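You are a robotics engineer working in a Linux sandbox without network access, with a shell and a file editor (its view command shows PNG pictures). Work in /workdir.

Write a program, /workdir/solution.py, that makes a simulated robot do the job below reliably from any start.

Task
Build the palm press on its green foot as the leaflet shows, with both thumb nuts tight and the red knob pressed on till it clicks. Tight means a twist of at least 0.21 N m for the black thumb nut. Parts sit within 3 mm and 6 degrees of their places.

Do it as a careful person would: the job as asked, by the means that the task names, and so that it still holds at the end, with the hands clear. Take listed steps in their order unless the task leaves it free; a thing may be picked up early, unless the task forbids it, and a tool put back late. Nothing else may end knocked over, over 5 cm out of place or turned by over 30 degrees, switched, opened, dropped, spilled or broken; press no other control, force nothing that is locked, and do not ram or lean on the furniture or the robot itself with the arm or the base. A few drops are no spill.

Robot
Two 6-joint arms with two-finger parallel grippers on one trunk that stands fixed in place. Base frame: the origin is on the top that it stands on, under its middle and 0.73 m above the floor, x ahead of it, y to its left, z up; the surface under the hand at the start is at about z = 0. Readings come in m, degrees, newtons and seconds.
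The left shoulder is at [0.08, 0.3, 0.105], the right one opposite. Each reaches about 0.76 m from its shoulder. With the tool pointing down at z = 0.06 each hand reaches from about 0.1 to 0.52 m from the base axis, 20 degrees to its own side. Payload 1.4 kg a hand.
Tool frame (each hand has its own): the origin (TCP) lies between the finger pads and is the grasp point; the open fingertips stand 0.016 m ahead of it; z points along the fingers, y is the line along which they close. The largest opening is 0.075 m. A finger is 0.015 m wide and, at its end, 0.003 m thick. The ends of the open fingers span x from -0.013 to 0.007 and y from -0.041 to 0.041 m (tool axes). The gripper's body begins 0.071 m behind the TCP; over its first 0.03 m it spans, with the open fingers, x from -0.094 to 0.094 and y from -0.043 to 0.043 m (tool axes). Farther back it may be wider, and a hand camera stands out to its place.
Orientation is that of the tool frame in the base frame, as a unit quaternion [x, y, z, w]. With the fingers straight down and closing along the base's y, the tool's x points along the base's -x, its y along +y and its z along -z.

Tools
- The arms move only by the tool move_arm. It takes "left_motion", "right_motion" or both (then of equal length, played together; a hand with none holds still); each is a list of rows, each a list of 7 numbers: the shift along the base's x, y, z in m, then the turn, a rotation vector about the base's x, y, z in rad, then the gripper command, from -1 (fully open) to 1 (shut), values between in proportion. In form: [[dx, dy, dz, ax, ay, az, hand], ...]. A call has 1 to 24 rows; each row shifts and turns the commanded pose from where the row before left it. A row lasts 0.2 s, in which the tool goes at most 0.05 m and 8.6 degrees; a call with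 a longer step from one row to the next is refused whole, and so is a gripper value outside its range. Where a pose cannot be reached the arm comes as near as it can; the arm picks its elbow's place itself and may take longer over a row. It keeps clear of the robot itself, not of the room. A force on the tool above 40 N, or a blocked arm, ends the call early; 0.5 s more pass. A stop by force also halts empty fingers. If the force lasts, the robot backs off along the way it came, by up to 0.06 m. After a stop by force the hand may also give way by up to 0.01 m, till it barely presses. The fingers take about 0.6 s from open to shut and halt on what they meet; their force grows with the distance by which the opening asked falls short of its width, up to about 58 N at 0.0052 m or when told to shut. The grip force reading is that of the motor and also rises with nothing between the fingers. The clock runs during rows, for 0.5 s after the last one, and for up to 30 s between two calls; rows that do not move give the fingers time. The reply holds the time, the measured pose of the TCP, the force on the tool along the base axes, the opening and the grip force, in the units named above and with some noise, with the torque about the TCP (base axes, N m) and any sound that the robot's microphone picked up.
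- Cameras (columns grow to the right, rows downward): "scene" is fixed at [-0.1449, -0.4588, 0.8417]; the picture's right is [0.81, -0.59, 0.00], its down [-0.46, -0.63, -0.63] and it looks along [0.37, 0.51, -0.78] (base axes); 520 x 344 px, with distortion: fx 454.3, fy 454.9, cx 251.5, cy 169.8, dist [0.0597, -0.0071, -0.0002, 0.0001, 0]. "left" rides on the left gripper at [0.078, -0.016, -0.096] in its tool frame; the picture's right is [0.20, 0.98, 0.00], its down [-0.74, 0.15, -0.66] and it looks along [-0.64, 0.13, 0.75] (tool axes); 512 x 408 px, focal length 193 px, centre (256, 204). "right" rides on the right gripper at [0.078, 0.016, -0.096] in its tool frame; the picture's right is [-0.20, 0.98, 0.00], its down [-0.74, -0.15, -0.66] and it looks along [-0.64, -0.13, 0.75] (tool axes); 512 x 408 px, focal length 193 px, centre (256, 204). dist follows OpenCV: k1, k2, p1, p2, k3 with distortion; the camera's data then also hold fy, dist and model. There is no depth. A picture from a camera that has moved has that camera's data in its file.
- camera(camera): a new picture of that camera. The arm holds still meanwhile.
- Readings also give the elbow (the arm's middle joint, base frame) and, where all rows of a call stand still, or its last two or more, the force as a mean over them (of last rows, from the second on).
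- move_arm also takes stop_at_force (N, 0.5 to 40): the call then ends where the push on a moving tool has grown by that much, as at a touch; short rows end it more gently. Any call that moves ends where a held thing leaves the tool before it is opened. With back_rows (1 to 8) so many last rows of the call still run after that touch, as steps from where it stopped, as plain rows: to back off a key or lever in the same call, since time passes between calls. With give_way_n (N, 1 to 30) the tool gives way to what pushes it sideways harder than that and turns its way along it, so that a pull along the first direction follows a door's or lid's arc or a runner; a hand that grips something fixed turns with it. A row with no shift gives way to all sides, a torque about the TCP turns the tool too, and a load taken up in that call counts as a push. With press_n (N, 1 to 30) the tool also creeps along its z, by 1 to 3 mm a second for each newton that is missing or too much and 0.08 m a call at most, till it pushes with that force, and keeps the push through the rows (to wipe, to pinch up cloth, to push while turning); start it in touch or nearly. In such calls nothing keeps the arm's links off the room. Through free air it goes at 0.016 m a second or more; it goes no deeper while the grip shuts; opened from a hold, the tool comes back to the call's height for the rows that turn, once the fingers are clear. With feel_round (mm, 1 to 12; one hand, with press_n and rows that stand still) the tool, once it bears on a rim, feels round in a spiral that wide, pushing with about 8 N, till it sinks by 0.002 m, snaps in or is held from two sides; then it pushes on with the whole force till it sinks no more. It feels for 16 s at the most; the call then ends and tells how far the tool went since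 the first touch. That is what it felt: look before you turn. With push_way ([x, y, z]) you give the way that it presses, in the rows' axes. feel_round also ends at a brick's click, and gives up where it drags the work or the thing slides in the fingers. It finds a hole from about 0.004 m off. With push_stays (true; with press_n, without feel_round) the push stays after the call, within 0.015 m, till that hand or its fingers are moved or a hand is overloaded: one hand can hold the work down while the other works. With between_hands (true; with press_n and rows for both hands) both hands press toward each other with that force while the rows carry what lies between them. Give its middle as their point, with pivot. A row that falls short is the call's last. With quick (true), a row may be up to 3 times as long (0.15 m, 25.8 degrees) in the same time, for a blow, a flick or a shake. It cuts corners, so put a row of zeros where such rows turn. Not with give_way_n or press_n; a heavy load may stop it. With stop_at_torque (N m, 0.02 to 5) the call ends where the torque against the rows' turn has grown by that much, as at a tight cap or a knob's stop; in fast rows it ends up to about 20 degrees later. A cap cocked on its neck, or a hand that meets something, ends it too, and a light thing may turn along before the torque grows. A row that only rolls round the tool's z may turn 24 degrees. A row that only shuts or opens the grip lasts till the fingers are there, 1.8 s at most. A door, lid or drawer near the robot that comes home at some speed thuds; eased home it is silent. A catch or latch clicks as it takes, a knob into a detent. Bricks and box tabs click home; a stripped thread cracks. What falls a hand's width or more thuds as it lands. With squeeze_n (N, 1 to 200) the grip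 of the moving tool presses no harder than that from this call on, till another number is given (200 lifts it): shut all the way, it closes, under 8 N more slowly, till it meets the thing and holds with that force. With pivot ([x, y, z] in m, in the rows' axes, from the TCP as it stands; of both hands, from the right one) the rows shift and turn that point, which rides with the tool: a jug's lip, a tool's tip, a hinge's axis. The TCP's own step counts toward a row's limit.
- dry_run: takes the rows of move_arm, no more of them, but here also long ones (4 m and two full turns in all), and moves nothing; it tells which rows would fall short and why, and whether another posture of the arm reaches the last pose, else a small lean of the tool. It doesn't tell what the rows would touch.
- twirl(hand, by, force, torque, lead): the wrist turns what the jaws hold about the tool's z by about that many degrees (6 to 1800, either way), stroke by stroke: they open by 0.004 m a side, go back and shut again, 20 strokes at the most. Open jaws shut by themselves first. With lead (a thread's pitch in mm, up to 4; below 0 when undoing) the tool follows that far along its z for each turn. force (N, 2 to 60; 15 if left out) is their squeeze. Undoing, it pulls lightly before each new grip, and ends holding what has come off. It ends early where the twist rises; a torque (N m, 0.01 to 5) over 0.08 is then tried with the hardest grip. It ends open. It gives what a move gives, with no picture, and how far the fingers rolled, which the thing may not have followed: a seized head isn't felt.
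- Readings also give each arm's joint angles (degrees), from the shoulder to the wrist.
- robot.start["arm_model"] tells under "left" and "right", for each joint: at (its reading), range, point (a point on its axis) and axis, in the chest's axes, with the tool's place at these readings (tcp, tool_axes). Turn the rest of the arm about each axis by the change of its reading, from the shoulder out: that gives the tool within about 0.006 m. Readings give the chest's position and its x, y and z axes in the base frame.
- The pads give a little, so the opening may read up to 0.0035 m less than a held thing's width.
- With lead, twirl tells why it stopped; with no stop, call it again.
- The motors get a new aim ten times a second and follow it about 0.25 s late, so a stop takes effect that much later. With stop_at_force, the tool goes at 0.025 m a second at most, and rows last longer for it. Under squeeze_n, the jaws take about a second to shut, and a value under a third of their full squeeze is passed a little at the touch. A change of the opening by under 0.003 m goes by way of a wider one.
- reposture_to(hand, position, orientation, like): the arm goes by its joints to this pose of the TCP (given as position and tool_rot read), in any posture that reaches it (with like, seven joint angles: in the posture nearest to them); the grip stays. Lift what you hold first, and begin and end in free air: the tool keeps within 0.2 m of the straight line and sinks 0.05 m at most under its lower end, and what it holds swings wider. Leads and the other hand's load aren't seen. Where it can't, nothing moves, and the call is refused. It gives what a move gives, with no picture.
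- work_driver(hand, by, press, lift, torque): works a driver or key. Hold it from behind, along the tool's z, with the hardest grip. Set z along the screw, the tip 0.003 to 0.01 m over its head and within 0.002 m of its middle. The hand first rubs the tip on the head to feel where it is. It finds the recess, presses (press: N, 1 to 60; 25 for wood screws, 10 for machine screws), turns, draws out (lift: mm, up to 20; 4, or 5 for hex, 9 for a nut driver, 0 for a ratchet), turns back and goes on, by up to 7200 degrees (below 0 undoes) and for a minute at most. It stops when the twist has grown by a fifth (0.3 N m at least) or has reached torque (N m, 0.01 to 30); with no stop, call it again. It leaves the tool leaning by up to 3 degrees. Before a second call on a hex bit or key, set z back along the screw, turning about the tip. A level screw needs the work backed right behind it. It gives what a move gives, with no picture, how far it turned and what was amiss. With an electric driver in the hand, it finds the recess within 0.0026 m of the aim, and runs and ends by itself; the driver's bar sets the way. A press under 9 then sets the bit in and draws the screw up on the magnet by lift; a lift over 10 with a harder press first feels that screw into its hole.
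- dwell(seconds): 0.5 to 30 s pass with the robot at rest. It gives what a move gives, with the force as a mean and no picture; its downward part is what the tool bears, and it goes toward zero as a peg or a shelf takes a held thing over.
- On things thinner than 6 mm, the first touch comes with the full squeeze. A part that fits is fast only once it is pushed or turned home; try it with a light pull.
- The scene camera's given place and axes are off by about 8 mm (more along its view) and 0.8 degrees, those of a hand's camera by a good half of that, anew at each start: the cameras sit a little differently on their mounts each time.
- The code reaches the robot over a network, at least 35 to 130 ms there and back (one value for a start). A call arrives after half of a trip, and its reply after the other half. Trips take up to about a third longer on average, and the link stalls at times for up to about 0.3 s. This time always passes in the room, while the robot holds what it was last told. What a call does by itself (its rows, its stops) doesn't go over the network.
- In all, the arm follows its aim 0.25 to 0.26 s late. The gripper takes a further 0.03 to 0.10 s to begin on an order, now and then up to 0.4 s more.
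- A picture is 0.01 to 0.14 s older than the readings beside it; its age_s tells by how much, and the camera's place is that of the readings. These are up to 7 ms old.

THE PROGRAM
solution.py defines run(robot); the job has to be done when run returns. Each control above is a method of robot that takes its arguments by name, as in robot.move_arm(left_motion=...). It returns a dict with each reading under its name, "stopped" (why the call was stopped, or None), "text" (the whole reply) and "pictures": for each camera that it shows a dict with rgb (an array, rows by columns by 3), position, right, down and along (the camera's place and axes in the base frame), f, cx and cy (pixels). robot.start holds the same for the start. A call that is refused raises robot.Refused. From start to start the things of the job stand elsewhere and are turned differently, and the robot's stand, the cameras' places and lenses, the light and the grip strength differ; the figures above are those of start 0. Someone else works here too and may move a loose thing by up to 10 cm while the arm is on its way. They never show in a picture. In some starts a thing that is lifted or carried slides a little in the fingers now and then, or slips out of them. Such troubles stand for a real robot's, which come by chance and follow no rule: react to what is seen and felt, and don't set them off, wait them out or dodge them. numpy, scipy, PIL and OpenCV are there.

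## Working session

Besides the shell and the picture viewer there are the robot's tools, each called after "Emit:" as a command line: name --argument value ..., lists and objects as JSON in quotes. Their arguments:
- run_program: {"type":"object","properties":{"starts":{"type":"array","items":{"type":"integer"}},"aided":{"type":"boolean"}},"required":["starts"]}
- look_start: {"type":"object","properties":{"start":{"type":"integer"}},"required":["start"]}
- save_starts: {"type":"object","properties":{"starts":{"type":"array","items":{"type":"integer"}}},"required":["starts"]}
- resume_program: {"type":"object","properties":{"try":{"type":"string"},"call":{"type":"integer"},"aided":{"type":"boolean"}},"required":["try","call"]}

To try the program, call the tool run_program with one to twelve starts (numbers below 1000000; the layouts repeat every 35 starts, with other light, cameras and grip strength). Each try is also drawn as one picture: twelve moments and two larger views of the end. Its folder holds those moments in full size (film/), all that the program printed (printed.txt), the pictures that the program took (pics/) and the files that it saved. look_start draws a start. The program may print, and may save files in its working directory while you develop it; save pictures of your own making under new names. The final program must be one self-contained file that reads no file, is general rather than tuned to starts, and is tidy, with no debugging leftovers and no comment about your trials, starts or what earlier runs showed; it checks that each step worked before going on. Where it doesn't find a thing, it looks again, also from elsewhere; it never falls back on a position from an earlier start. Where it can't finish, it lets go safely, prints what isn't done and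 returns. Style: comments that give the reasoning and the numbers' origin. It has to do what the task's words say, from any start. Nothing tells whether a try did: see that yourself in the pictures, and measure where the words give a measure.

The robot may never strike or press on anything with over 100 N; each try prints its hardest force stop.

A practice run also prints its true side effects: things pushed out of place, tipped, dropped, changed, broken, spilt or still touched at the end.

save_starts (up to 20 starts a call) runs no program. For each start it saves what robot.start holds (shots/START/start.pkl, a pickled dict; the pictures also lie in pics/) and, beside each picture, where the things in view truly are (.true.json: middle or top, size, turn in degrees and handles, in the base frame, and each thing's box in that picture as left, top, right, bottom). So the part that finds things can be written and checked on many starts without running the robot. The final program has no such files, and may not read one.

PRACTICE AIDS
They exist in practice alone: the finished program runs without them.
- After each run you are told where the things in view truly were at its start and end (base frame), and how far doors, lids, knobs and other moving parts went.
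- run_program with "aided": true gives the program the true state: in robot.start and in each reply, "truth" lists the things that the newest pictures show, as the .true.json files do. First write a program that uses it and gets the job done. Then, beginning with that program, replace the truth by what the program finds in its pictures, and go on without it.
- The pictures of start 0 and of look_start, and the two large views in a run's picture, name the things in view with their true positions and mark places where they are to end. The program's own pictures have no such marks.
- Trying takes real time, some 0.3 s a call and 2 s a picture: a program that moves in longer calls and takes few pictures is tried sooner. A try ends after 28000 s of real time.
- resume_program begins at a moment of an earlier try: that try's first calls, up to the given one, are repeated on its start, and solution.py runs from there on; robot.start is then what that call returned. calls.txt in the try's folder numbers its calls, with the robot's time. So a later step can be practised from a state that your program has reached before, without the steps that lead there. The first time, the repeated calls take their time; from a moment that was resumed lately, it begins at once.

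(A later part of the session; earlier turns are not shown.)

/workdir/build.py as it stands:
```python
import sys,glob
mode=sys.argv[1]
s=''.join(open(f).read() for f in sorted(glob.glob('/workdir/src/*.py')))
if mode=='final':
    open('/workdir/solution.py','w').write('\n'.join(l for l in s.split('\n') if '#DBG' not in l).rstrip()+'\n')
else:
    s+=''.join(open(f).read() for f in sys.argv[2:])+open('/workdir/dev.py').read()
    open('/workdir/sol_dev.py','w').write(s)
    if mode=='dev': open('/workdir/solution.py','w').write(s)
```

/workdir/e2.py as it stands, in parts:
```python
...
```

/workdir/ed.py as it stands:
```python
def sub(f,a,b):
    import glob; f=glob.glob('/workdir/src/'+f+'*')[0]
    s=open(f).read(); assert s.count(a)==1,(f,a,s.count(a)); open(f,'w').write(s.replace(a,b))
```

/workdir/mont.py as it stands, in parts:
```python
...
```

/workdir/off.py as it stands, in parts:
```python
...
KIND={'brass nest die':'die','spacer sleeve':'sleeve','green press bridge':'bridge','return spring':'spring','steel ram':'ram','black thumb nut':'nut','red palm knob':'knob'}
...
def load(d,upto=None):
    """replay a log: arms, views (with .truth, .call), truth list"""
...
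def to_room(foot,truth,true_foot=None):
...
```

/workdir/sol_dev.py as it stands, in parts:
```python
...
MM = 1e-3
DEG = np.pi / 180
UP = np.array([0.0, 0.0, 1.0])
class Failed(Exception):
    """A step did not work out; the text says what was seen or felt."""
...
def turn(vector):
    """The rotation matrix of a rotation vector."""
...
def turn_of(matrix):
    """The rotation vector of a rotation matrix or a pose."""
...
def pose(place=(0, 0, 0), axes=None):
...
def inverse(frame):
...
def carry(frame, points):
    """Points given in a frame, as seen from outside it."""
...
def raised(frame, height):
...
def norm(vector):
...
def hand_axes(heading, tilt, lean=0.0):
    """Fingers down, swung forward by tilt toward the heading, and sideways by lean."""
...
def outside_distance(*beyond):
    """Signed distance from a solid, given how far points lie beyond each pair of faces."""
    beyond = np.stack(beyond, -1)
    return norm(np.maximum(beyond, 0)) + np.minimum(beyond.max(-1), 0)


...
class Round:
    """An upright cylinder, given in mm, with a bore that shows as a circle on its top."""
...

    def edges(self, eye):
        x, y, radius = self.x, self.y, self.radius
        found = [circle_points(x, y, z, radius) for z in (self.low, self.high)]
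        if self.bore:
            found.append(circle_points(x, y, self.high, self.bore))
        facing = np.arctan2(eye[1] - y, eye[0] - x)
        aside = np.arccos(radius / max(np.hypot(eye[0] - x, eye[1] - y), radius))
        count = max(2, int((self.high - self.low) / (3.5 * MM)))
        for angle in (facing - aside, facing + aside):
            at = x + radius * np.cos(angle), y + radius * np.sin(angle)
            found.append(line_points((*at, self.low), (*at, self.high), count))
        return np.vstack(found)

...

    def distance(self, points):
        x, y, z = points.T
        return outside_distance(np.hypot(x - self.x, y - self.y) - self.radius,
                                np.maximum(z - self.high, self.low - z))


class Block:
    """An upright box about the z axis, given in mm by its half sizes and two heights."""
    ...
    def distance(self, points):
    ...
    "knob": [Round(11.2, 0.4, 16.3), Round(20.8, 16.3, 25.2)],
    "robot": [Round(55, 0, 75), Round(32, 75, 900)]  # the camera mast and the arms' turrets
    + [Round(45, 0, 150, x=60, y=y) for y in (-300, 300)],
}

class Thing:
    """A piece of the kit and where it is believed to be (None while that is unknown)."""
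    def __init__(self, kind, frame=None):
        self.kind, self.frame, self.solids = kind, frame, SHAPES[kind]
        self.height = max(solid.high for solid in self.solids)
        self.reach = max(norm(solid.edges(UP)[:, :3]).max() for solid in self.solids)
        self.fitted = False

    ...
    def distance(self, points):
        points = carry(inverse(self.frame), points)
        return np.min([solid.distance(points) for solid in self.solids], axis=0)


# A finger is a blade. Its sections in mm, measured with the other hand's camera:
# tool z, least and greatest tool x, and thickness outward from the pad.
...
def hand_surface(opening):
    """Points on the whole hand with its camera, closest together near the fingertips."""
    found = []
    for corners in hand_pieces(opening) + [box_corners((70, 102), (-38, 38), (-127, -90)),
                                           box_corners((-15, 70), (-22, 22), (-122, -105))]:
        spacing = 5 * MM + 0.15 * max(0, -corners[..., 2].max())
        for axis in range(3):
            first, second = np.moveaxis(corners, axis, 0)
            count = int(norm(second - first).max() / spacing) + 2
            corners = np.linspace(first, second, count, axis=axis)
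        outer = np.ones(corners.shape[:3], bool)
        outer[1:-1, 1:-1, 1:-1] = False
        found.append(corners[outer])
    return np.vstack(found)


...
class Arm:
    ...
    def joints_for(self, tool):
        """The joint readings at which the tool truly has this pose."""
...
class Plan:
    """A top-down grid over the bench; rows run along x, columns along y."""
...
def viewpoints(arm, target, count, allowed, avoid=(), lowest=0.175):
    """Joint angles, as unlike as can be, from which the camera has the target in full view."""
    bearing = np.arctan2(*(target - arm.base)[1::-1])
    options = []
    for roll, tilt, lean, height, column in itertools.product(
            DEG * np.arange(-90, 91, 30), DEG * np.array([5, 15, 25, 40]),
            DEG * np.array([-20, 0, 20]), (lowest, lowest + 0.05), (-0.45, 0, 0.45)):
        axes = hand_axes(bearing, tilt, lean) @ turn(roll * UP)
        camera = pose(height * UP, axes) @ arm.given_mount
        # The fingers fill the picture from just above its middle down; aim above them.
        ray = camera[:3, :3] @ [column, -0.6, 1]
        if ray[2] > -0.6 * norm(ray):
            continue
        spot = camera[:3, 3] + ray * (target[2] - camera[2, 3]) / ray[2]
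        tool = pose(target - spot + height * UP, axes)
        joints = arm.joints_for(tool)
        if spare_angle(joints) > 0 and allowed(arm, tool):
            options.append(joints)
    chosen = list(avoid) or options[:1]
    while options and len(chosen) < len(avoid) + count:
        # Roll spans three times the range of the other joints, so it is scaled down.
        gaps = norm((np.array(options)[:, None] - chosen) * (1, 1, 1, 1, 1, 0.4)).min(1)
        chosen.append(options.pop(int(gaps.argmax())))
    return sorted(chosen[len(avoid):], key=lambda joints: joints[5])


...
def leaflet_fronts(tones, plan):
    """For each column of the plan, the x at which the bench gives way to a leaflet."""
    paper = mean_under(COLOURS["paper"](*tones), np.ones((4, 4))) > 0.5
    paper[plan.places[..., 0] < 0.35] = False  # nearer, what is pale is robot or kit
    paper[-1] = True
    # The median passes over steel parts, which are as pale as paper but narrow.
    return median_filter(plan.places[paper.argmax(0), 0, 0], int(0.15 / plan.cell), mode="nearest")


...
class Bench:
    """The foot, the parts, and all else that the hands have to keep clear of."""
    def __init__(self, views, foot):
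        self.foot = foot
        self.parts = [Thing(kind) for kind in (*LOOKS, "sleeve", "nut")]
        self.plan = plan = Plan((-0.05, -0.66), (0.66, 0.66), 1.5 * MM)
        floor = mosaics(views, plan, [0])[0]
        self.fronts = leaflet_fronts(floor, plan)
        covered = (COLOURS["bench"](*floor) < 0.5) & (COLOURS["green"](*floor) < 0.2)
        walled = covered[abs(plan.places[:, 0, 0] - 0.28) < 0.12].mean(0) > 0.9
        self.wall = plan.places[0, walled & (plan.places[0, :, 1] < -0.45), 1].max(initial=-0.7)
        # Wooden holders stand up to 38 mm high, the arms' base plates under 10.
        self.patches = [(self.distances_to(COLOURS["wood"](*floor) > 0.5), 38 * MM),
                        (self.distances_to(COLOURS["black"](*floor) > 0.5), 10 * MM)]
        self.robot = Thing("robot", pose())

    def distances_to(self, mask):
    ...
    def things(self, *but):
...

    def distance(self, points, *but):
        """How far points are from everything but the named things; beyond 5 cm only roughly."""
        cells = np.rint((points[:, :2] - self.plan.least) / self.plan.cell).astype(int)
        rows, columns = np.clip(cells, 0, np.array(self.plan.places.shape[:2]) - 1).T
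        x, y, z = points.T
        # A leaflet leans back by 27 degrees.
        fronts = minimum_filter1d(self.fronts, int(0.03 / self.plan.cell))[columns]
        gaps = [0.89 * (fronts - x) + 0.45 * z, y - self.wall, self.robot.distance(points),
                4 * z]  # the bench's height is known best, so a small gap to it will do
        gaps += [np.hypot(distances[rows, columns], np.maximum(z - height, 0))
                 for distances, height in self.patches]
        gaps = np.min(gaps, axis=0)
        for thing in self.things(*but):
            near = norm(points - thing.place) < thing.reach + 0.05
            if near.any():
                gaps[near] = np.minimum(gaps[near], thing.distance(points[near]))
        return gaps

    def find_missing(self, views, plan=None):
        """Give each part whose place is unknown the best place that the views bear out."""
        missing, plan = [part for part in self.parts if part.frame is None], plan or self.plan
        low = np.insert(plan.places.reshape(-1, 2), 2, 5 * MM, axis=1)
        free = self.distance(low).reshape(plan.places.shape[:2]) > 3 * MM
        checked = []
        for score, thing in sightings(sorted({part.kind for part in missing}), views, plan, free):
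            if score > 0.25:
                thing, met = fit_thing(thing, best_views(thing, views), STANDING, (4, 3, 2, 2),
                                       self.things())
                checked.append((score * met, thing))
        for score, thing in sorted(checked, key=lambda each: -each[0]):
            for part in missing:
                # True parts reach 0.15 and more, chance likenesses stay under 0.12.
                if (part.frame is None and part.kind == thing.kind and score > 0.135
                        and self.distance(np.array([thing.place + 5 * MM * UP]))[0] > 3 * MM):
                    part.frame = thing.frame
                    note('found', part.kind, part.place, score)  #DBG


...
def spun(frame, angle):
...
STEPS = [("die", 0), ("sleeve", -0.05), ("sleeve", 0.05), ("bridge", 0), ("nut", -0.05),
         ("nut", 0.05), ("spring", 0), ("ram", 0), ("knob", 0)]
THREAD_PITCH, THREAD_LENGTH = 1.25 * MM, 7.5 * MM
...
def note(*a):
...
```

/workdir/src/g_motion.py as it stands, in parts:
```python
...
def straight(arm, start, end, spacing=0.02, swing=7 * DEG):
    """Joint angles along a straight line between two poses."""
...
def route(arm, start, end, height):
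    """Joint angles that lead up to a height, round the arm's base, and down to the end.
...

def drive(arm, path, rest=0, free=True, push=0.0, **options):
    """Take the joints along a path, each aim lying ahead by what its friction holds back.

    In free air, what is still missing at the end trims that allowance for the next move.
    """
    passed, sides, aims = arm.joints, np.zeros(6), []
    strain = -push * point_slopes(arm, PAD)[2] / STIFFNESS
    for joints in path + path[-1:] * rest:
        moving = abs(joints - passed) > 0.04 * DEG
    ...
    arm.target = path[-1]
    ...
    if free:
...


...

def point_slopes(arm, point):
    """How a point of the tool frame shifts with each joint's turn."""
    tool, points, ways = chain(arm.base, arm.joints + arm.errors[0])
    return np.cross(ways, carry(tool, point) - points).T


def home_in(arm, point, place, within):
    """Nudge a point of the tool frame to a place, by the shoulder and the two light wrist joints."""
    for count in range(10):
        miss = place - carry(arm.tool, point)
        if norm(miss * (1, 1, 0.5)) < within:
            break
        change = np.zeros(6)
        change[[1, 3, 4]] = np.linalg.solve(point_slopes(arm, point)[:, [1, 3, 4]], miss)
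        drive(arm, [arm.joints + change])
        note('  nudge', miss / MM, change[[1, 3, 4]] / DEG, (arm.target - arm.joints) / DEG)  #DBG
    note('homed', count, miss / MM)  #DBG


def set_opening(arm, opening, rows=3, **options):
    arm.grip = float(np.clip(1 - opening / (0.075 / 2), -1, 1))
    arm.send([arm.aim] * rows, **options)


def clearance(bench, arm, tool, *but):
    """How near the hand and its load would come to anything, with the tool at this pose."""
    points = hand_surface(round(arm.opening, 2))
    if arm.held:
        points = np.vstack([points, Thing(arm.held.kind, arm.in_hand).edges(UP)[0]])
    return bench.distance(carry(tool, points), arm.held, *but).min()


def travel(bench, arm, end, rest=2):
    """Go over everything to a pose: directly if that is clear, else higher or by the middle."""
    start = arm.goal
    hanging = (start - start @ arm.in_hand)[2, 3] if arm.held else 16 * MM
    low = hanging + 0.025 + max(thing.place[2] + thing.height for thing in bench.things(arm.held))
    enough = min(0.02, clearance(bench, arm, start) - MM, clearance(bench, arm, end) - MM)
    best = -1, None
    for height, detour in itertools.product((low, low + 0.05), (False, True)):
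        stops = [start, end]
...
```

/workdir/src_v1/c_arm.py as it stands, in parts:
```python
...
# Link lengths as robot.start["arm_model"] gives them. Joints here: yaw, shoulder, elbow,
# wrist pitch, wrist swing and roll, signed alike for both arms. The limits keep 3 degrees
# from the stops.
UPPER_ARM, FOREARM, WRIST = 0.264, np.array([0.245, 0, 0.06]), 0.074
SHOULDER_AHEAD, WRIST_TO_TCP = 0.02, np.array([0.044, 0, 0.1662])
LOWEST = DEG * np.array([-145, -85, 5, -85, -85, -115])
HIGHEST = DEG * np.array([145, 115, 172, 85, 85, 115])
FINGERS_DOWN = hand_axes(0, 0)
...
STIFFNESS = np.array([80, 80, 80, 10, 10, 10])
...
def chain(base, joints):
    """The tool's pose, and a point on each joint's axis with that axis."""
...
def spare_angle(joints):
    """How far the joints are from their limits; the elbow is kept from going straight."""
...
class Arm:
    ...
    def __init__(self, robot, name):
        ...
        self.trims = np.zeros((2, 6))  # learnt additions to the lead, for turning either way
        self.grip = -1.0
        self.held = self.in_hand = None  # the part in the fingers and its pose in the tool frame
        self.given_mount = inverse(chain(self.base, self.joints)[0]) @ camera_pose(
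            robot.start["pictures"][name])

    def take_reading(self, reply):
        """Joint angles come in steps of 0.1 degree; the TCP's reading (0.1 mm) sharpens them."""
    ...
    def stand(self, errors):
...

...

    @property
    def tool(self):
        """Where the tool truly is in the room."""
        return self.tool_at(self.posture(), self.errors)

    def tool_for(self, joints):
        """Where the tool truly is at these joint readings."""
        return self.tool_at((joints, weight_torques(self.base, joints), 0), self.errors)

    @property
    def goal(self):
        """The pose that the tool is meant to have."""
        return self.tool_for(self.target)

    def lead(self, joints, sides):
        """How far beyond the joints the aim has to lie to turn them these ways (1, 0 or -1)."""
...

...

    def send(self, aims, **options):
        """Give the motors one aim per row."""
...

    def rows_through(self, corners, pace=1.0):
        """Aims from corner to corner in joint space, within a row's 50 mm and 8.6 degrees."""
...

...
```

```bash
cd /workdir && cp -r src src_v2 && cat > /tmp/p1.py <<'E'
import sys; sys.path.insert(0,'/workdir')
from ed import sub
# ---- shapes
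sub('b','''    def distance(self, points):
        x, y, z = points.T
        return outside_distance(np.hypot(x - self.x, y - self.y) - self.radius,
                                np.maximum(z - self.high, self.low - z))
''','''    def beside(self, x, y):
        return [np.hypot(x - self.x, y - self.y) - self.radius]
''')
sub('b','''    def distance(self, points):
        x, y, z = points.T
        return outside_distance(abs(x) - self.half_x, abs(y) - self.half_y,
                                np.maximum(z - self.high, self.low - z))
''','''    def beside(self, x, y):
        return [abs(x) - self.half_x, abs(y) - self.half_y]
''')
sub('b','''    beyond = np.stack(beyond, -1)
    return norm(np.maximum(beyond, 0)) + np.minimum(beyond.max(-1), 0)
''','''    beyond = np.array(beyond)
    return np.sqrt(np.square(np.maximum(beyond, 0)).sum(0)) + np.minimum(beyond.max(0), 0)
''')
sub('b','''        points = carry(inverse(self.frame), points)
        return np.min([solid.distance(points) for solid in self.solids], axis=0)
''','''        """The hands come from above, so all that lies under an upright solid counts as in it."""
        x, y, z = carry(inverse(self.frame), points).T
        under = np.inf if self.upright else 0
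        return np.min([outside_distance(*solid.beside(x, y),
                                        np.maximum(z - solid.high, solid.low - under - z))
                       for solid in self.solids], axis=0)
''')
sub('b','''    def edges(self, eye):
        """Points on the edges and outlines''','''    @property
    def upright(self):
        return self.frame[2, 2] > np.cos(15 * DEG)

    @property
    def middle(self):
        return carry(self.frame, self.height / 2 * UP)

    @property
    def top(self):
        return carry(self.frame, self.hull)[:, 2].max()

    def edges(self, eye):
        """Points on the edges and outlines''')
sub('b','''        self.height = max(solid.high for solid in self.solids)
        self.reach = max(norm(solid.edges(UP)[:, :3]).max() for solid in self.solids)
''','''        self.hull = np.vstack([solid.edges(UP)[:, :3] for solid in self.solids])
        self.height, self.reach = self.hull[:, 2].max(), norm(self.hull).max()
''')
sub('b','''    "robot": [Round(55, 0, 75), Round(32, 75, 900)]  # the camera mast and the arms' turrets
    + [Round(45, 0, 150, x=60, y=y) for y in (-300, 300)],
''','''    # The camera mast and the arms' turrets, as wide as dry_run keeps a hand away from them.
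    "robot": [Round(55, 0, 65), Round(25, 65, 900)]
    + [Round(radius, 0, high, x=60, y=y) for radius, high in ((78, 100), (56, 165))
       for y in (-300, 300)],
''')
sub('b','''    """Points on the whole hand with its camera, closest together near the fingertips."""''','''    """Points on the whole hand with its camera, too close for a stud to pass between them."""''')
sub('b','''        spacing = 5 * MM + 0.15 * max(0, -corners[..., 2].max())
''','')
sub('b','''.max() / spacing) + 2''','''.max() / (7 * MM)) + 2''')
# ---- arm
sub('c','''The limits keep 3 degrees
# from the stops.''','''The limits keep some
# degrees from the stops.''')
sub('c','-85, -85, -115])','-85, -85, -110])')
sub('c','85, 85, 115])','85, 85, 110])')
sub('c','''        self.grip = -1.0
''','''        self.grip = -1.0
        self.heard = ""
        self.barred = []  # joint angles at which the arm has been blocked
''')
s=open('/workdir/src/c_arm.py').read()
a=s.index('    def send(self'); b=s.index('    def rows_through')
s=s[:a]+'''    def motion(self, aims):
        """The argument of move_arm or dry_run that gives the motors one aim per row."""
        tools = [chain(self.base, aim)[0] for aim in [self.aim, *aims]]
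        return {self.name + "_motion": [
            np.r_[after[:3, 3] - before[:3, 3], turn_of(after @ inverse(before)),
                  self.grip].tolist() for before, after in zip(tools, tools[1:])]}

    def can_follow(self, path):
        """Whether the robot's guard against meeting itself lets the arm take this path."""
        thinned = path[::-(len(path) // 24 + 1)][::-1]
        return "fall short" not in self.robot.dry_run(**self.motion(thinned))["text"]

    def send(self, aims, **options):
        """Play the aims. Whatever ends a call early also sets the aim to where the arm is."""
        aims = np.clip(aims, LOWEST - 2 * DEG, HIGHEST + 2 * DEG)
        for first in range(0, len(aims), 24):
            batch = aims[first:first + 24]
            self.take_reading(self.robot.move_arm(**self.motion(batch), **options))
            self.aim = batch[-1]
            self.heard += self.reply.get("heard") or ""
            if self.reply["stopped"] or "out of reach" in self.reply["text"]:
                self.aim = self.target = self.joints
                raise Failed(f"{self.name} arm: {self.reply['stopped'] or 'out of reach'}")

'''+s[b:]
open('/workdir/src/c_arm.py','w').write(s)
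# ---- bench
sub('f','''        gaps = [0.89 * (fronts - x) + 0.45 * z, y - self.wall, self.robot.distance(points),
                4 * z]  # the bench's height is known best, so a small gap to it will do
''','''        gaps = [0.89 * (self.fronts[columns] - x) + 0.45 * z, y - self.wall,
                self.robot.distance(points), 2 * z]  # the bench's height is known best
''')
sub('f','''        fronts = minimum_filter1d(self.fronts, int(0.03 / self.plan.cell))[columns]
''','')
sub('f','''    return median_filter(plan.places[paper.argmax(0), 0, 0], int(0.15 / plan.cell), mode="nearest")
''','''    fronts = plan.places[paper.argmax(0), 0, 0]
    fronts = median_filter(fronts, int(0.15 / plan.cell), mode="nearest")
    return minimum_filter1d(fronts, int(0.03 / plan.cell))
''')
# ---- motion
s=open('/workdir/src/g_motion.py').read()
a=s.index('def drive(arm')
s=s[:a]+'''def point_slopes(arm, point):
    """How a point of the tool frame shifts with each joint's turn."""
    tool, points, ways = chain(arm.base, arm.joints + arm.errors[0])
    return np.cross(ways, carry(tool, point) - points).T


def drive(arm, path, rest=0, learn=False, push=0.0):
    """Take the joints along a path, each aim lying ahead by what its friction holds back.

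    Two rows of rest let the lag die away. In free air, what is then still missing can be
    learnt for the next move. A push adds the strain that presses the pads down that hard.
    """
    passed = turned_at = arm.joints
    sides, aims = np.zeros(6), []
    strain = -push * point_slopes(arm, PAD)[2] / STIFFNESS
    for joints in path + path[-1:] * rest:
        moving = abs(joints - passed) > 0.04 * DEG
        new_sides = np.where(moving, np.sign(joints - passed), sides)
        turned_at = np.where(new_sides != sides, passed, turned_at)
        passed, sides = np.where(moving, joints, passed), new_sides
        aims.append(joints + arm.lead(joints, sides) + strain)
    arm.target = path[-1]
    arm.send(arm.rows_through(aims))
    if learn:  # joints move in jerks of about 0.3 degrees, so shorter moves tell nothing
        missing = np.clip(arm.target - arm.joints, -0.5 * DEG, 0.5 * DEG)
        missing *= abs(passed - turned_at) > 0.35 * DEG
        arm.trims += 0.3 * missing * [sides > 0, sides < 0]


def glide(arm, tool, speed=0.05, **options):
    """Go straight to a pose, at a speed in m/s."""
    drive(arm, straight(arm, arm.tool_for(arm.joints), tool, 0.2 * speed, 3 * DEG), **options)


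def home_in(arm, point, place, within):
    """Nudge a point of the tool frame to a place; its height counts least.

    Each joint that moves adds its own jerk, so as few as possible do: the wrist's two light
    ones (with a level hand, the elbow for its pitch), and the shoulder only for the height.
    """
    weights = np.array([1, 1, 0.3])
    for count in range(12):
        miss = place - carry(arm.tool, point)
        if norm(miss * weights) < within + 0.06 * MM * count:
            note('homed', count, miss / MM)  #DBG
            return
        if count > 2 and norm(miss) > 6 * MM:
            break
        slopes, change = point_slopes(arm, point), np.zeros(6)
        used = [1, 3 if abs(slopes[2, 3]) < 0.75 * norm(slopes[:, 3]) else 2, 4]
        if abs(np.linalg.solve(slopes[:, used], miss)[0] * slopes[2, 1]) < MM:
            used = used[1:]
        change[used] = np.linalg.pinv(weights[:, None] * slopes[:, used]) @ (weights * miss)
        change = np.clip(change, -2 * DEG, 2 * DEG) * (abs(change) > 0.07 * DEG)
        drive(arm, [arm.joints + change], rest=2, learn=True)
        note('  nudge', miss / MM, change / DEG, (arm.target - arm.joints) / DEG)  #DBG
    note('not homed', miss / MM, arm.trims / DEG)  #DBG
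    if norm(place - carry(arm.tool, point)) > 3.5 * MM:
        raise Failed(f"the {arm.name} hand does not get where it is sent")


def set_opening(arm, opening, rows=3, **options):
    arm.grip = float(np.clip(1 - 2 * opening / WIDEST, -1, 1))
    arm.send([arm.aim] * rows, **options)


def link_gap(bench, arm, joints, *but):
    """How near the wrist and the forearm, some 35 mm in radius, come to anything."""
    elbow, pitch, swing = carry(arm.stand(arm.errors), chain(arm.base, joints)[1][2:5])
    points = np.vstack([np.linspace(elbow, pitch, 12), np.linspace(pitch, swing, 4)])
    return bench.distance(points, *but).min() - 35 * MM


def clearance(bench, arm, joints):
    """How near the arm, its hand and its load would come to anything at these joint angles."""
    points = hand_surface(round(arm.opening, 2))
    if arm.held:
        points = np.vstack([points, carry(arm.in_hand, arm.held.hull)])
    return min(bench.distance(carry(arm.tool_for(joints), points), arm.held).min(),
               link_gap(bench, arm, joints, arm.held))


def at_middle(arm, tool, height):
    """The tool's pose swung round the arm's base to the open space between mast and leaflet."""
    bearing = -30 * DEG * arm.side
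    swing = bearing - np.arctan2(*(tool[:3, 3] - arm.base)[1::-1])
    place = arm.base * (1, 1, 0) + turn(bearing * UP) @ [0.23, 0, height]
    return pose(place, turn(swing * UP) @ tool[:3, :3])


def safety(bench, arm, path):
    """The share of the wanted clearance that a path keeps: 20 mm, or less near a tight end."""
    gaps = np.array([clearance(bench, arm, joints) for joints in path])
    places = np.array([chain(arm.base, joints)[0][:2, 3] for joints in path])
    wanted = np.minimum(0.02, np.minimum(*(gaps[end] - MM + 0.2 * norm(places - places[end])
                                           for end in (0, -1))))
    return 1 - (np.maximum(wanted - gaps, 0) / np.maximum(wanted, 4 * MM)).max()


def travel(bench, arm, end, **options):
    """Go over everything to a pose: directly if that is clear, else higher or by the middle."""
    start = arm.goal
    lowest = carry(start @ arm.in_hand, arm.held.hull)[:, 2].min() if arm.held else np.inf
    hanging = max(start[2, 3] - lowest, 16 * MM)
    low = hanging + 0.025 + max(thing.top for thing in bench.things(arm.held))
    best = 0.3, None
    for height, detour in itertools.product((low, low + 0.05, low + 0.1), (False, True)):
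        stops = [start, end]
        if detour:
            stops[1:1] = [at_middle(arm, tool, height) for tool in (start, end)]
        path = [joints for pair in zip(stops, stops[1:]) for joints in route(arm, *pair, height)]
        share = safety(bench, arm, [arm.target] + path)
        if share > best[0] and arm.can_follow(path):
            best = share, path
            if share > 0.8:
                break
    note('travel', arm.name, end[:3, 3], 'safety', best[0], len(best[1] or []), height, detour)  #DBG
    if best[1] is None:
        raise Failed(f"the {arm.name} arm has no clear way")
    drive(arm, best[1], **options)


'''
open('/workdir/src/g_motion.py','w').write(s)
sub('b','''# A finger is a blade.''','''WIDEST = 0.075
PAD = MM * np.array([-2, 0, 6])  # the middle of the pads' ends, in the tool frame
# A finger is a blade.''')
sub('e','''        if spare_angle(joints) > 0 and allowed(arm, tool):''','''        if spare_angle(joints) > 0 and allowed(arm, joints):''')
E
python3 /tmp/p1.py
```

```text
(no output)
```

```bash
cd /workdir && export OMP_NUM_THREADS=1 OPENBLAS_NUM_THREADS=1 && cat > src/h_grasp.py <<'E'
# ---------------------------------------------------------------- choosing a grasp

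Handling = collections.namedtuple("Handling", "width holds home entry approach")
Grasp = collections.namedtuple("Grasp", "merit part arm in_hand lift put")

# For each part in mm: its width where it is gripped; heights on it for the pads, best first;
# and the heights of its underside where it belongs, where it meets its seat on the way down,
# and where it is clear of all that stands round the seat.
HANDLING = {kind: Handling(*(MM * np.array(size) for size in sizes)) for kind, sizes in {
    "die": (26, [21, 12, 4], 10, 18, 25),
    "sleeve": (22, [50, 66], 18, 123, 130),
    "bridge": (36, [14, 18, 3], 93, 123, 130),
    "nut": (30, [15, 18, 11, 1], 116.5, 123, 130),
    "spring": (23, [19, 29], 109, 117, 124),
    "ram": (28, [86], 57, 117, 146),
    "knob": (42, [21, 26, 17], 147, 158, 165)}.items()}
SPARE = 14 * MM  # the open fingers stand this much wider than the part
# At about 15 degrees the pads lie under the wrist, which then bears a push best.
BEST_TILT = 15 * DEG


def holding(hold, tilt):
    """A part's pose in the tool frame. The hand tilts about the line between the pads."""
    axes = hand_axes(0, tilt)
    return inverse(pose(hold - axes @ PAD, axes))


def look_alikes(part, frame):
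    """The poses of a part that cannot be told from this one."""
    frames = [spun(frame, angle * DEG) for angle in range(0, 360, 10)]
    if part.kind in ("sleeve", "spring") and abs(frame[2, 2]) < 0.5:
        frames += [each @ pose(part.height * UP, turn([np.pi, 0, 0])) for each in frames]
    return frames[::18] if part.kind == "bridge" else frames


def hand_room(bench, part, tool):
    """The room for the open hand at a part: 0 is none, 1 is ample.

    Errors of angle count the more, the farther a point of the hand is from the pads.
    """
    hand = hand_surface(HANDLING[part.kind].width + SPARE)
    far = norm(hand - PAD)
    gaps = bench.distance(carry(tool, hand), part)
    return ((gaps - MM - 0.03 * far) / (2 * MM + 0.08 * far)).min()


def best_pose(bench, arm, part, frames, in_hand, rise, least=0.0):
    """Of some poses, the best to hold a part in, and up to a height above it.

    Returns (merit, pose). A merit of 1 means ample room for hand and joints; what does not
    beat the least one is passed over.
    """
    hand, options = hand_surface(HANDLING[part.kind].width + SPARE), []
    for frame in frames:
        tool = frame @ inverse(in_hand)
        if (hand @ tool[2, :3]).min() + tool[2, 3] < 0:
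            continue
        low, high = arm.joints_for(tool), arm.joints_for(raised(tool, rise))
        reach = min(spare_angle(low), spare_angle(high)) / (6 * DEG) + 0.2
        ease = 1 - 0.03 * abs(low[5]) - 0.1 * abs(low[4]) - abs(tool[2, 1])
        if any(abs(low - joints).max() < 12 * DEG for joints in arm.barred):
            ease *= 0.2
        options.append((min(reach, ease), frame, tool, low))
    best = 0, None
    for bound, frame, tool, low in sorted(options, key=lambda option: -option[0]):
        if bound <= max(best[0], least):
            break
        room = min(hand_room(bench, part, tool), link_gap(bench, arm, low, part) / 0.02)
        merit = bound * min(1, np.tanh(1.5 * room) / 0.9)
        if merit > max(best[0], least):
            best = merit, frame
    return best


def choose_grasp(bench, arms, part, goals, rise):
    """The grasp that best serves both to lift a part and to lower it into one of some poses."""
    fallen = 0 if part.upright else np.arccos(part.frame[2, 2])
    tilts = {way * fallen + tilt * DEG for way in (-1, 1)
             for tilt in range(-40, 61, 10 if part.upright else 4)}
    ways = [((1 - 0.12 * rank - 6 * abs(along)) * (0.3 + 0.7 * np.exp(-abs(tilt - BEST_TILT) / 3)),
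             holding([along, 0, height], tilt))
            for rank, height in enumerate(HANDLING[part.kind].holds) for tilt in sorted(tilts)
            for along in ((0, -0.025, 0.025) if part.kind == "bridge" else (0,))]
    best = Grasp(0, part, None, None, None, None)
    for (liking, in_hand), arm in itertools.product(sorted(ways, key=lambda way: -way[0]), arms):
        if liking <= best.merit:
            break
        up, lift = best_pose(bench, arm, part, look_alikes(part, part.frame), in_hand, 0.03,
                             best.merit / liking)
        if up:
            down, put = best_pose(bench, arm, part, goals, in_hand, rise, best.merit / liking / up)
            if down:
                best = Grasp(liking * up * down, part, arm, in_hand, lift, put)
    return best


def choose_stroke(bench, arms, nut, sinking):
    """The arm and the tool's poses for the longest clockwise stroke about a nut's axis."""
    best = 0, None, []
    for arm, tilt in itertools.product(arms, DEG * np.arange(0, 31, 5)):
        def possible(tool, arm=arm):
            joints = arm.joints_for(tool)
            return (spare_angle(joints) > 0 and link_gap(bench, arm, joints) > 0.015
                    and hand_room(bench, nut, raised(tool, -sinking)) > 0.2)

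        bearing = np.arctan2(*(nut.place - arm.base)[1::-1])
        on_nut = inverse(holding(HANDLING["nut"].holds[0] * UP, tilt))
        tools = [spun(pose(nut.place), bearing - count * STROKE_STEP) @ on_nut
                 for count in range(-18, 19)]
        for good, stroke in itertools.groupby(tools, possible):
            stroke = list(stroke)
            merit = good * len(stroke) * (1 - tilt)  # an upright hand has more pad on the nut
            if merit > best[0]:
                best = merit, arm, stroke
    return best[1:]


E
python3 - <<'E'
import sys; sys.path.insert(0,'/workdir')
from ed import sub
sub('a','''def blend(first''','''def spun(frame, angle):
    return frame @ pose(axes=turn(angle * UP))


def blend(first''')
sub('h','''BEST_TILT = 15 * DEG
''','''BEST_TILT = 15 * DEG
STROKE_STEP = 7.5 * DEG  # what one row turns a nut by
''')
E
cat > t3.py <<'E'
# bench + finding on tmp/S*.pkl -> tmp/B*.pkl (missing parts filled from truth)
from off import *
sol_dev.note=lambda *a:None
for s in sys.argv[1:]:
  arms,views,foot,truth=pickle.load(open('tmp/S%s.pkl'%s,'rb')); G=to_room(foot,truth)
  t0=time.time(); b=Bench(views,Thing("foot",foot.frame)); b.find_missing(views)
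  d=b.parts[1]; G=pose((d.place-carry(G,[u for u in truth if 'die' in u['name']][0]['centre']))*(1,1,0))@G
  e=[round(float(min(norm(carry(G,u['centre'])[:2]-t.place[:2]) for u in truth if KIND.get(u['name'])==t.kind)/MM),1) if t.frame is not None else None for t in b.parts]
  if None in e or max(e)>3: print(s,'%.1fs'%(time.time()-t0),e)
  for t in b.parts:
    if t.frame is None:
      for u in truth:
        c=carry(G,u['centre'])*(1,1,0)
        if KIND.get(u['name'])==t.kind and min(norm(o.place-c) for o in b.things())>.02: t.frame=pose(c); break
  for a in arms: a.barred=[]
  pickle.dump((arms,b),open('tmp/B%s.pkl'%s,'wb'))
E
cat > t6.py <<'E'
from off import *
sol_dev.note=lambda *a:None
for s in sys.argv[1:]:
  arms,b=pickle.load(open('tmp/B%s.pkl'%s,'rb')); out=[]; t0=time.time()
  for kind,along in STEPS:
    z=HANDLING[kind]; seat=b.foot.frame@pose([along,0,z.home])
    g=max((choose_grasp(b,arms,p,look_alikes(p,seat),z.approach-z.home) for p in b.parts if p.kind==kind and not p.fitted),key=lambda e:e.merit); p=g.part
    out.append('%s%3.0f'%(kind[:2],100*g.merit)+('%s%.0f/%.0f'%(g.arm.name[0],carry(inverse(g.in_hand),PAD)[2]/MM,np.arcsin(g.in_hand[2,0])/DEG) if 0<g.merit<.6 else ''))
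    p.frame=seat;p.fitted=True
    if kind=='nut':
        a,st=choose_stroke(b,arms,p,THREAD_LENGTH); out[-1]+='[%d %.0f]'%(len(st),np.arccos(-st[0][2,2])/DEG); p.frame=raised(seat,-THREAD_LENGTH)
  print(s,'%.0fs'%(time.time()-t0),'|'.join(out),flush=True)
E
python3 build.py x e2.py; (python3 t3.py $(seq 0 17) & python3 t3.py $(seq 18 34); wait); (python3 t6.py $(seq 0 17) > tmp/o1 & python3 t6.py $(seq 18 34) > tmp/o2; wait); cat tmp/o1 tmp/o2
```

```text
22 2.8s [0.9, 0.0, 1.0, 0.4, 0.8, 0.5, 1.7, None, 1.1]
23 3.4s [2.7, 0.0, 0.8, 1.3, 1.2, 1.0, None, 1.1, 1.6]
31 3.2s [0.4, 0.0, 0.4, 0.8, None, 0.2, 1.9, None, 0.5]
3 3.2s [0.4, 0.0, 1.3, 0.3, 0.8, 1.5, 1.0, None, 0.5]
7 3.2s [0.3, 0.0, 1.3, 1.2, 1.3, 1.2, 4.2, 1.1, 1.3]
0 9s di 24l21/-30|sl 97|sl 94|br 33r18/10|nu 97[31 0]|nu 97[31 0]|sp 60l29/-30|ra 93|kn 92
1 9s di 24l21/-20|sl 97|sl 97|br 81|nu 97[32 0]|nu 95[32 0]|sp 66|ra 93|kn 88
2 4s di 23l21/-20|sl 97|sl 95|br 76|nu 94[31 0]|nu 94[31 0]|sp 95|ra 92|kn 98
3 5s di 22r21/-30|sl 97|sl 96|br 23r18/20|nu 97[30 5]|nu 97[31 0]|sp 97|ra 93|kn 97
4 5s di 22l21/-30|sl 97|sl 98|br 64|nu 97[31 0]|nu 95[32 0]|sp 97|ra 93|kn 97
5 13s di 30l21/-40|sl 97|sl 94|br 78|nu 38l18/-40[31 0]|nu  0[31 0]|sp 97|ra 93|kn 97
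6 5s di  0|sl 98|sl 97|br 92|nu 93[31 0]|nu 85[31 0]|sp 98|ra 94|kn 93
7 5s di 23r21/-20|sl 97|sl 97|br 83|nu 97[31 0]|nu 97[30 5]|sp 94|ra 93|kn 88
8 5s di 27l21/-40|sl 92|sl 89|br 88|nu 97[30 5]|nu 95[32 0]|sp 94|ra 93|kn 97
9 6s di 21l21/-30|sl 95|sl 95|br  3l18/0|nu 97[31 0]|nu 82[32 0]|sp 97|ra 93|kn 97
10 5s di  0|sl 97|sl 95|br 22l14/0|nu 97[31 5]|nu 97[31 0]|sp 97|ra 90|kn 93
11 6s di 24l21/-20|sl 97|sl 97|br 82|nu 97[31 0]|nu 97[32 0]|sp 97|ra 97|kn 91
12 6s di 11r21/-20|sl 97|sl 98|br  0|nu 97[31 0]|nu 97[21 5]|sp 95|ra 93|kn 80
13 7s di 30l21/-40|sl 97|sl 95|br 89|nu 96[31 0]|nu 86[31 0]|sp 51l29/-20|ra 96|kn 94
14 7s di 22l21/-30|sl 97|sl 93|br 85|nu 93[21 5]|nu 84[31 0]|sp 94|ra 93|kn 76
15 6s di 29l21/-40|sl 98|sl 88|br 91|nu 94[30 5]|nu 81[31 0]|sp 94|ra 93|kn 96
16 10s di 29r21/-40|sl 98|sl 97|br 90|nu 98[31 0]|nu 29l15/-10[32 0]|sp 94|ra 93|kn 81
17 7s di 28r21/-40|sl 97|sl 97|br 91|nu 95[32 0]|nu 61[32 0]|sp 92|ra 93|kn 93
18 7s di 15l21/-20|sl 97|sl 97|br 85|nu 97[30 5]|nu 86[31 0]|sp 93|ra 93|kn 84
19 7s di 25l21/-20|sl 98|sl 92|br 91|nu 98[31 0]|nu 86[32 0]|sp 90|ra 93|kn 95
20 9s di  0|sl 98|sl 94|br 78|nu 98[29 5]|nu 69[31 0]|sp 97|ra 93|kn 92
21 12s di 29l21/-40|sl 94|sl 97|br 90|nu 97[31 0]|nu  0[30 5]|sp 32r29/-10|ra 93|kn 97
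22 9s di  0|sl 97|sl 97|br 76|nu 97[30 5]|nu 18r18/30[32 0]|sp 96|ra 76|kn 97
23 7s di  0|sl 78|sl 86|br 13r14/-20|nu 95[33 0]|nu 94[33 0]|sp 97|ra 39r86/30|kn 76
24 5s di 23l21/-20|sl 97|sl 97|br 87|nu 97[30 5]|nu 95[32 0]|sp 95|ra 93|kn 97
25 9s di 10l21/-30|sl 98|sl 48r66/40|br 77|nu 97[31 0]|nu 37l18/-40[32 0]|sp 97|ra 90|kn 93
26 5s di 23l21/-30|sl 97|sl 92|br 91|nu 97[31 5]|nu 97[31 0]|sp 95|ra 93|kn 92
27 9s di 22l21/-30|sl 98|sl 94|br 15l14/-10|nu 97[31 0]|nu 71[32 0]|sp 69|ra 94|kn 94
28 4s di 30l21/-40|sl 98|sl 97|br 79|nu 97[31 0]|nu 97[31 5]|sp 97|ra 92|kn 88
29 11s di 24l21/-20|sl 98|sl 97|br 93|nu 96[31 0]|nu 12l15/-20[31 0]|sp 96|ra 94|kn 93
30 4s di 22r21/-20|sl 97|sl 95|br  0|nu 97[31 0]|nu 96[32 0]|sp 96|ra 96|kn 97
31 5s di  0|sl 98|sl 95|br 92|nu 94[31 0]|nu 81[32 0]|sp 93|ra 91|kn 98
32 10s di 27l21/-40|sl 98|sl 91|br 83|nu 97[31 0]|nu 46l18/-20[31 0]|sp 98|ra 93|kn 92
33 5s di 13r21/-30|sl 95|sl 94|br 91|nu 98[31 0]|nu 98[30 5]|sp 97|ra 93|kn 91
34 8s di 29l21/-40|sl 97|sl 96|br 78|nu 97[31 5]|nu 73[31 0]|sp 67|ra 93|kn 94
```

```bash
cd /workdir && export OMP_NUM_THREADS=1 OPENBLAS_NUM_THREADS=1 && sed -i 's/"die": (26, \[21, 12, 4\]/"die": (26, [23, 12, 4]/' src/h_grasp.py && cat > t12.py <<'E'
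from off import *
sol_dev.note=lambda *a:None
for s in sys.argv[1:]:
  arms,b=pickle.load(open('tmp/B%s.pkl'%s,'rb'))
  for kind,along in STEPS:
    z=HANDLING[kind]; seat=b.foot.frame@pose([along,0,z.home])
    g=max((choose_grasp(b,arms,p,look_alikes(p,seat),z.approach-z.home) for p in b.parts if p.kind==kind and not p.fitted),key=lambda e:e.merit); p=g.part
    if g.merit<.3:
      print(s,kind,(p.place[:2]/MM).round(),'foot',(b.foot.place[:2]/MM).round(),'%.2f'%g.merit)
      for a in arms:
        def row(fr,rise): return ''.join(str(min(9,int(10*max(best_pose(b,a,p,look_alikes(p,fr),holding([al,0,h],t*DEG),rise)[0] for h in z.holds[:2] for al in ((0,-.025,.025,-.055,.055) if kind=='bridge' else (0,)))))) for t in range(-40,61,10)).replace('0','.')
        l=row(p.frame,.03); keep=b.parts; b.parts=[q for q in keep if q.fitted or q is p]; l2=row(p.frame,.03); b.parts=[q for q in keep if not q.fitted]; l3=row(p.frame,.03); b.parts=keep
        print('   ',a.name[0],'lift',l,'noloose',l2,'early',l3,'put',row(seat,z.approach-z.home))
    p.frame=seat;p.fitted=True
    if kind=='nut': p.frame=raised(seat,-THREAD_LENGTH)
E
python3 build.py x e2.py; (python3 t12.py $(seq 0 17) > tmp/o1 & python3 t12.py $(seq 18 34) > tmp/o2; wait); cat tmp/o1 tmp/o2
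```

```text
3 bridge [ 251. -221.] foot [283.  64.] 0.23
    l lift 4.......... noloose 4.......... early 4.......... put 81..5999998
    r lift 269999996.. noloose 499999996.. early 269999996.. put .....999999
5 nut [165.  60.] foot [229.  64.] 0.00
    l lift ........... noloose ........... early ...1173.... put 89999999999
    r lift ........... noloose ........... early ...11943... put 887...99999
9 bridge [ 61. 146.] foot [221.  58.] 0.03
    l lift 5...1...... noloose 5...1...... early 5...1...... put 6...9999999
    r lift ........... noloose ........... early ........... put ....3999999
10 die [278. -40.] foot [281.  66.] 0.00
    l lift ...275..... noloose ...275..... early ...275..... put 27....4....
    r lift ..6253.894. noloose 1.6253.894. early ..6253.894. put 77....4....
10 bridge [224. 228.] foot [281.  66.] 0.22
    l lift 6999993.... noloose 6999993.... early 6999993.... put 84..8999998
    r lift ........... noloose ........... early ........... put .....599999
12 bridge [ 178. -311.] foot [288. -41.] 0.00
    l lift ........... noloose ........... early ........... put .....999999
    r lift 69981...... noloose 69981...... early 69981...... put ....3999999
16 nut [89.  6.] foot [235.   9.] 0.29
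    l lift ..33....... noloose ..33....... early .133....... put 89994999999
    r lift ..23....... noloose ..23....... early .123....... put 8997.799999
21 nut [343. -26.] foot [282. -45.] 0.00
    l lift ........... noloose ........... early ....431.... put 8997.999999
    r lift ........... noloose ........... early ....431.... put 89992999999
22 die [285. 208.] foot [288. 105.] 0.00
    l lift 48937..884. noloose 89937..884. early 48937..884. put ...........
    r lift ........... noloose ........... early ........... put 674........
22 nut [324.   4.] foot [288. 105.] 0.18
    l lift ........... noloose ........... early ...18...... put 89993999999
    r lift .......2... noloose .......2... early ....1..5... put 81.....9999
23 bridge [ 143. -443.] foot [ 217. -295.] 0.13
    l lift ........... noloose ........... early ........... put ........999
    r lift 6762....... noloose 699996..... early 6762....... put .36679981..
27 bridge [ 87. -28.] foot [277. 166.] 0.15
    l lift ...2246.... noloose ...2246.... early ...2246.... put 89999999988
    r lift ........... noloose ........... early ........... put ......99999
29 nut [288.  18.] foot [227.   7.] 0.12
    l lift ..1........ noloose ..1........ early ..12388.... put 89996999999
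    r lift ........... noloose ..1........ early ...2388.... put 89992999999
30 bridge [302.  51.] foot [273. 163.] 0.00
    l lift ..3999998.. noloose 123999998.. early ..3999998.. put 99999999988
    r lift ..1..9998.. noloose 121..9998.. early ..1..9999.. put ......99999
```

```bash
cd /workdir && export OMP_NUM_THREADS=1 OPENBLAS_NUM_THREADS=1 && python3 - <<'E'
import sys; sys.path.insert(0,'/workdir')
from ed import sub
sub('h','((0, -0.025, 0.025) if part.kind == "bridge" else (0,))]','(BRIDGE_HOLDS if part.kind == "bridge" else [0])]')
sub('h','''SPARE = 14 * MM ''','''BRIDGE_HOLDS = MM * np.array([0, -25, 25, -50, 50])  # along its length
SPARE = 14 * MM ''')
sub('h','''def choose_stroke(''','''def grasp_for_seat(bench, arms, part, seat):
    sizes = HANDLING[part.kind]
    return choose_grasp(bench, arms, part, look_alikes(part, seat), sizes.approach - sizes.home)


def grasp_for_stopover(bench, arms, part):
    """A grasp to stand a part on open bench; one that is upside down first goes on its side."""
    for tilts in STOPOVER_TILTS.get(part.kind, [[0]]):
        grasp = choose_grasp(bench, arms, part, bench.stopovers(part, arms, tilts), 0.03)
        if grasp.merit or part.upright:
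            break
    return grasp


def next_grasp(bench, arms, parts, seat):
    """What to move next to get one of the parts onto its seat, and whether it goes right there.

    If no grasp serves well at both ends, the part or one in its way is first set down elsewhere.
    """
    def direct():
        return max((grasp_for_seat(bench, arms, part, seat) for part in parts),
                   key=lambda grasp: grasp.merit)

    best = first = direct()
    value = first.merit
    for part in sorted(bench.loose(), key=lambda part: norm(part.place - first.part.place)):
        if value > 0.3:
            break
        grasp, frame = grasp_for_stopover(bench, arms, part), part.frame
        if grasp.merit > 2 * value:
            part.frame = grasp.put
            worth = min(grasp.merit, direct().merit) / 2
            part.frame = frame
            if worth > value:
                best, value = grasp, worth
    if value == 0:
        raise Failed(f"no hand can get at the {parts[0].kind}")
    return best, best is first


def press_would_hide(bench, arms, part):
    """Whether a part that is at hand now would be hard to get at beside the finished press."""
    def ease():
        return choose_grasp(bench, arms, part, look_alikes(part, part.frame), 0.03).merit

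    bench.fixed.append(Thing("press", bench.foot.frame))
    later = ease()
    bench.fixed.pop()
    return later < 0.15 and ease() > 3 * later


def choose_stroke(''')
sub('h','''STROKE_STEP =''','''# Tilts at which a part may be let go on the bench, best first. Squat ones right themselves.
STOPOVER_TILTS = {"die": [[0], [-15, 15], [-90, 90, -78, 78, -102, 102]],
                  "nut": [[0], [-15, 15], [-90, 90, -82, 82, -98, 98]],
                  "knob": [[0], [-10, 10], [-60, 60, -75, 75]],
                  "spring": [[0], [-10, 10]], "bridge": [[0], [-90, 90]]}
STROKE_STEP =''')
sub('b','''    # The camera mast''','''    "press": [Block(68, 20, 0, 124)],  # the room that the built press takes
    # The camera mast''')
sub('b','''    def edges(self, eye):
        """Points on the edges and outlines''','''    def resting(self, place, axes):
        """The pose with these axes in which it rests with its middle above a place."""
        turned = (self.hull - self.height / 2 * UP) @ axes.T
        return pose(place - turned[:, 2].min() * UP, axes) @ pose(-self.height / 2 * UP)

    def edges(self, eye):
        """Points on the edges and outlines''')
sub('f','''        self.robot = Thing("robot", pose())
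''','''        self.fixed = [Thing("robot", pose())]
''')
sub('f','''y - self.wall,
                self.robot.distance(points), 2 * z]  # the bench's height is known best
''','''y - self.wall,
                2 * z]  # the bench's height is known best, so half the gap to it will do
        gaps += [thing.distance(points) for thing in self.fixed]
''')
sub('f','''    def distance(self, points, *but):''','''    def loose(self):
        return [part for part in self.parts if part.frame is not None and not part.fitted]

    def distance(self, points, *but):''')
sub('f','''    def find_missing(self''','''    def free_cells(self, plan, *but):
        low = np.insert(plan.places.reshape(-1, 2), 2, 5 * MM, axis=1)
        return self.distance(low, *but).reshape(plan.places.shape[:2]) > 3 * MM

    def stopovers(self, part, arms, tilts):
        """Poses for a part on the most open spots that are handy for the arms."""
        plan = Plan((0.1, -0.6), (0.5, 0.6), 5 * MM)
        free = self.free_cells(plan, part).astype(np.uint8)
        scores = np.minimum(plan.cell * cv2.distanceTransform(free, cv2.DIST_L2, 5), 0.085)
        scores[scores < norm(part.hull[:, :2]).max() + 8 * MM] = -np.inf
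        scores[abs(plan.places[..., 1] - self.foot.place[1]) > 0.26] = -np.inf  # the kit's own area
        # An arm is freest from 0.22 to 0.38 m off its base.
        strains = [np.maximum(abs(norm(plan.places - arm.base[:2]) - 0.3) - 0.08, 0) for arm in arms]
        frames = []
        for strain in strains + [np.mean(strains, axis=0)]:
            handy = scores - 0.4 * strain
            if np.isfinite(handy.max()):
                spot = plan.places.reshape(-1, 2)[handy.argmax()]
                scores[norm(plan.places - spot) < 0.04] = -np.inf
                frames += [part.resting([*spot, 0], turn(heading * DEG * UP) @ turn([0, tilt * DEG, 0]))
                           for heading in range(0, 360, 15) for tilt in tilts]
        return frames

    def find_missing(self''')
sub('f','''        low = np.insert(plan.places.reshape(-1, 2), 2, 5 * MM, axis=1)
        free = self.distance(low).reshape(plan.places.shape[:2]) > 3 * MM
        checked = []
''','''        free, checked = self.free_cells(plan), []
''')
E
cat > t6.py <<'E'
from off import *
sol_dev.note=lambda *a:None
def show(g): return '%s%3.0f'%(g.part.kind[:2],100*g.merit)+('%s%.0f/%.0f'%(g.arm.name[0],carry(inverse(g.in_hand),PAD)[2]/MM,np.arcsin(g.in_hand[2,0])/DEG) if 0<g.merit<.6 else '')
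for s in sys.argv[1:]:
  arms,b=pickle.load(open('tmp/B%s.pkl'%s,'rb')); out=[]; t0=time.time()
  for p in b.parts:
    if p.kind in('nut','spring','ram','knob') and press_would_hide(b,arms,p):
        g=grasp_for_stopover(b,arms,p); out.append('EARLY '+show(g))
        if g.merit: p.frame=g.put; out[-1]+=str((p.place[:2]/MM).round())
  for kind,along in STEPS:
    z=HANDLING[kind]; seat=b.foot.frame@pose([along,0,z.home])
    for i in range(4):
        try: g,d=next_grasp(b,arms,[p for p in b.loose() if p.kind==kind],seat)
        except Failed as e: out.append('FAIL '+kind); p=[p for p in b.loose() if p.kind==kind][0]; break
        p=g.part; p.frame=g.put
        if g.merit<.6 or not d: out.append(show(g)+('' if d else '>'+str((p.place[:2]/MM).round())))
        if d: break
    p.frame=seat;p.fitted=True
    if kind=='nut':
        p.frame=raised(seat,-THREAD_LENGTH)
  print(s,'%.0fs'%(time.time()-t0),'|'.join(out),flush=True)
E
python3 build.py x e2.py; (python3 t3.py $(seq 0 17) & python3 t3.py $(seq 18 34); wait) >/dev/null; (python3 t6.py $(seq 0 17) > tmp/o1 & python3 t6.py $(seq 18 34) > tmp/o2; wait); cat tmp/o1 tmp/o2
```

```text
0 9s br 53r14/10|sp 60l29/-30
1 12s 
2 3s 
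3 4s br 59r14/20
4 5s 
5 15s EARLY nu  4r18/40[ 155. -100.]|EARLY nu 88[115.  55.]
6 5s di 47l23/20
7 5s 
8 4s 
9 13s di 58l23/-30|br 10l18/0>[285. 230.]
10 35s di 83>[120.  75.]|di 55l23/-30
11 5s 
12 14s di 47l23/20|br 46r18/-30>[100.  50.]
13 10s sp 51l29/-20
14 12s di 60l23/-30
15 8s 
16 30s nu 29l15/-10
17 10s 
18 8s di 43l23/-20
19 7s 
20 12s EARLY nu 53l18/30[ 275. -170.]|di 47l23/20
21 18s EARLY nu 38l18/0[100.  70.]|sp 32r29/-10
22 37s EARLY nu 71[100. -35.]|di 80>[ 165. -110.]|di 59r23/-30
23 16s di 44r23/20|br 54r14/-30>[100. -75.]|br 60r14/10|ra 39r86/30
24 4s 
25 11s di 46l23/20|sl 48r66/40|nu 37l18/-40
26 4s 
27 13s di 48r23/20|br 36l14/10
28 7s 
29 13s EARLY nu 81[355. 120.]
30 4s 
31 5s di 45l23/20
32 13s nu 46l18/-20
33 5s di 33l23/20
34 12s 
```

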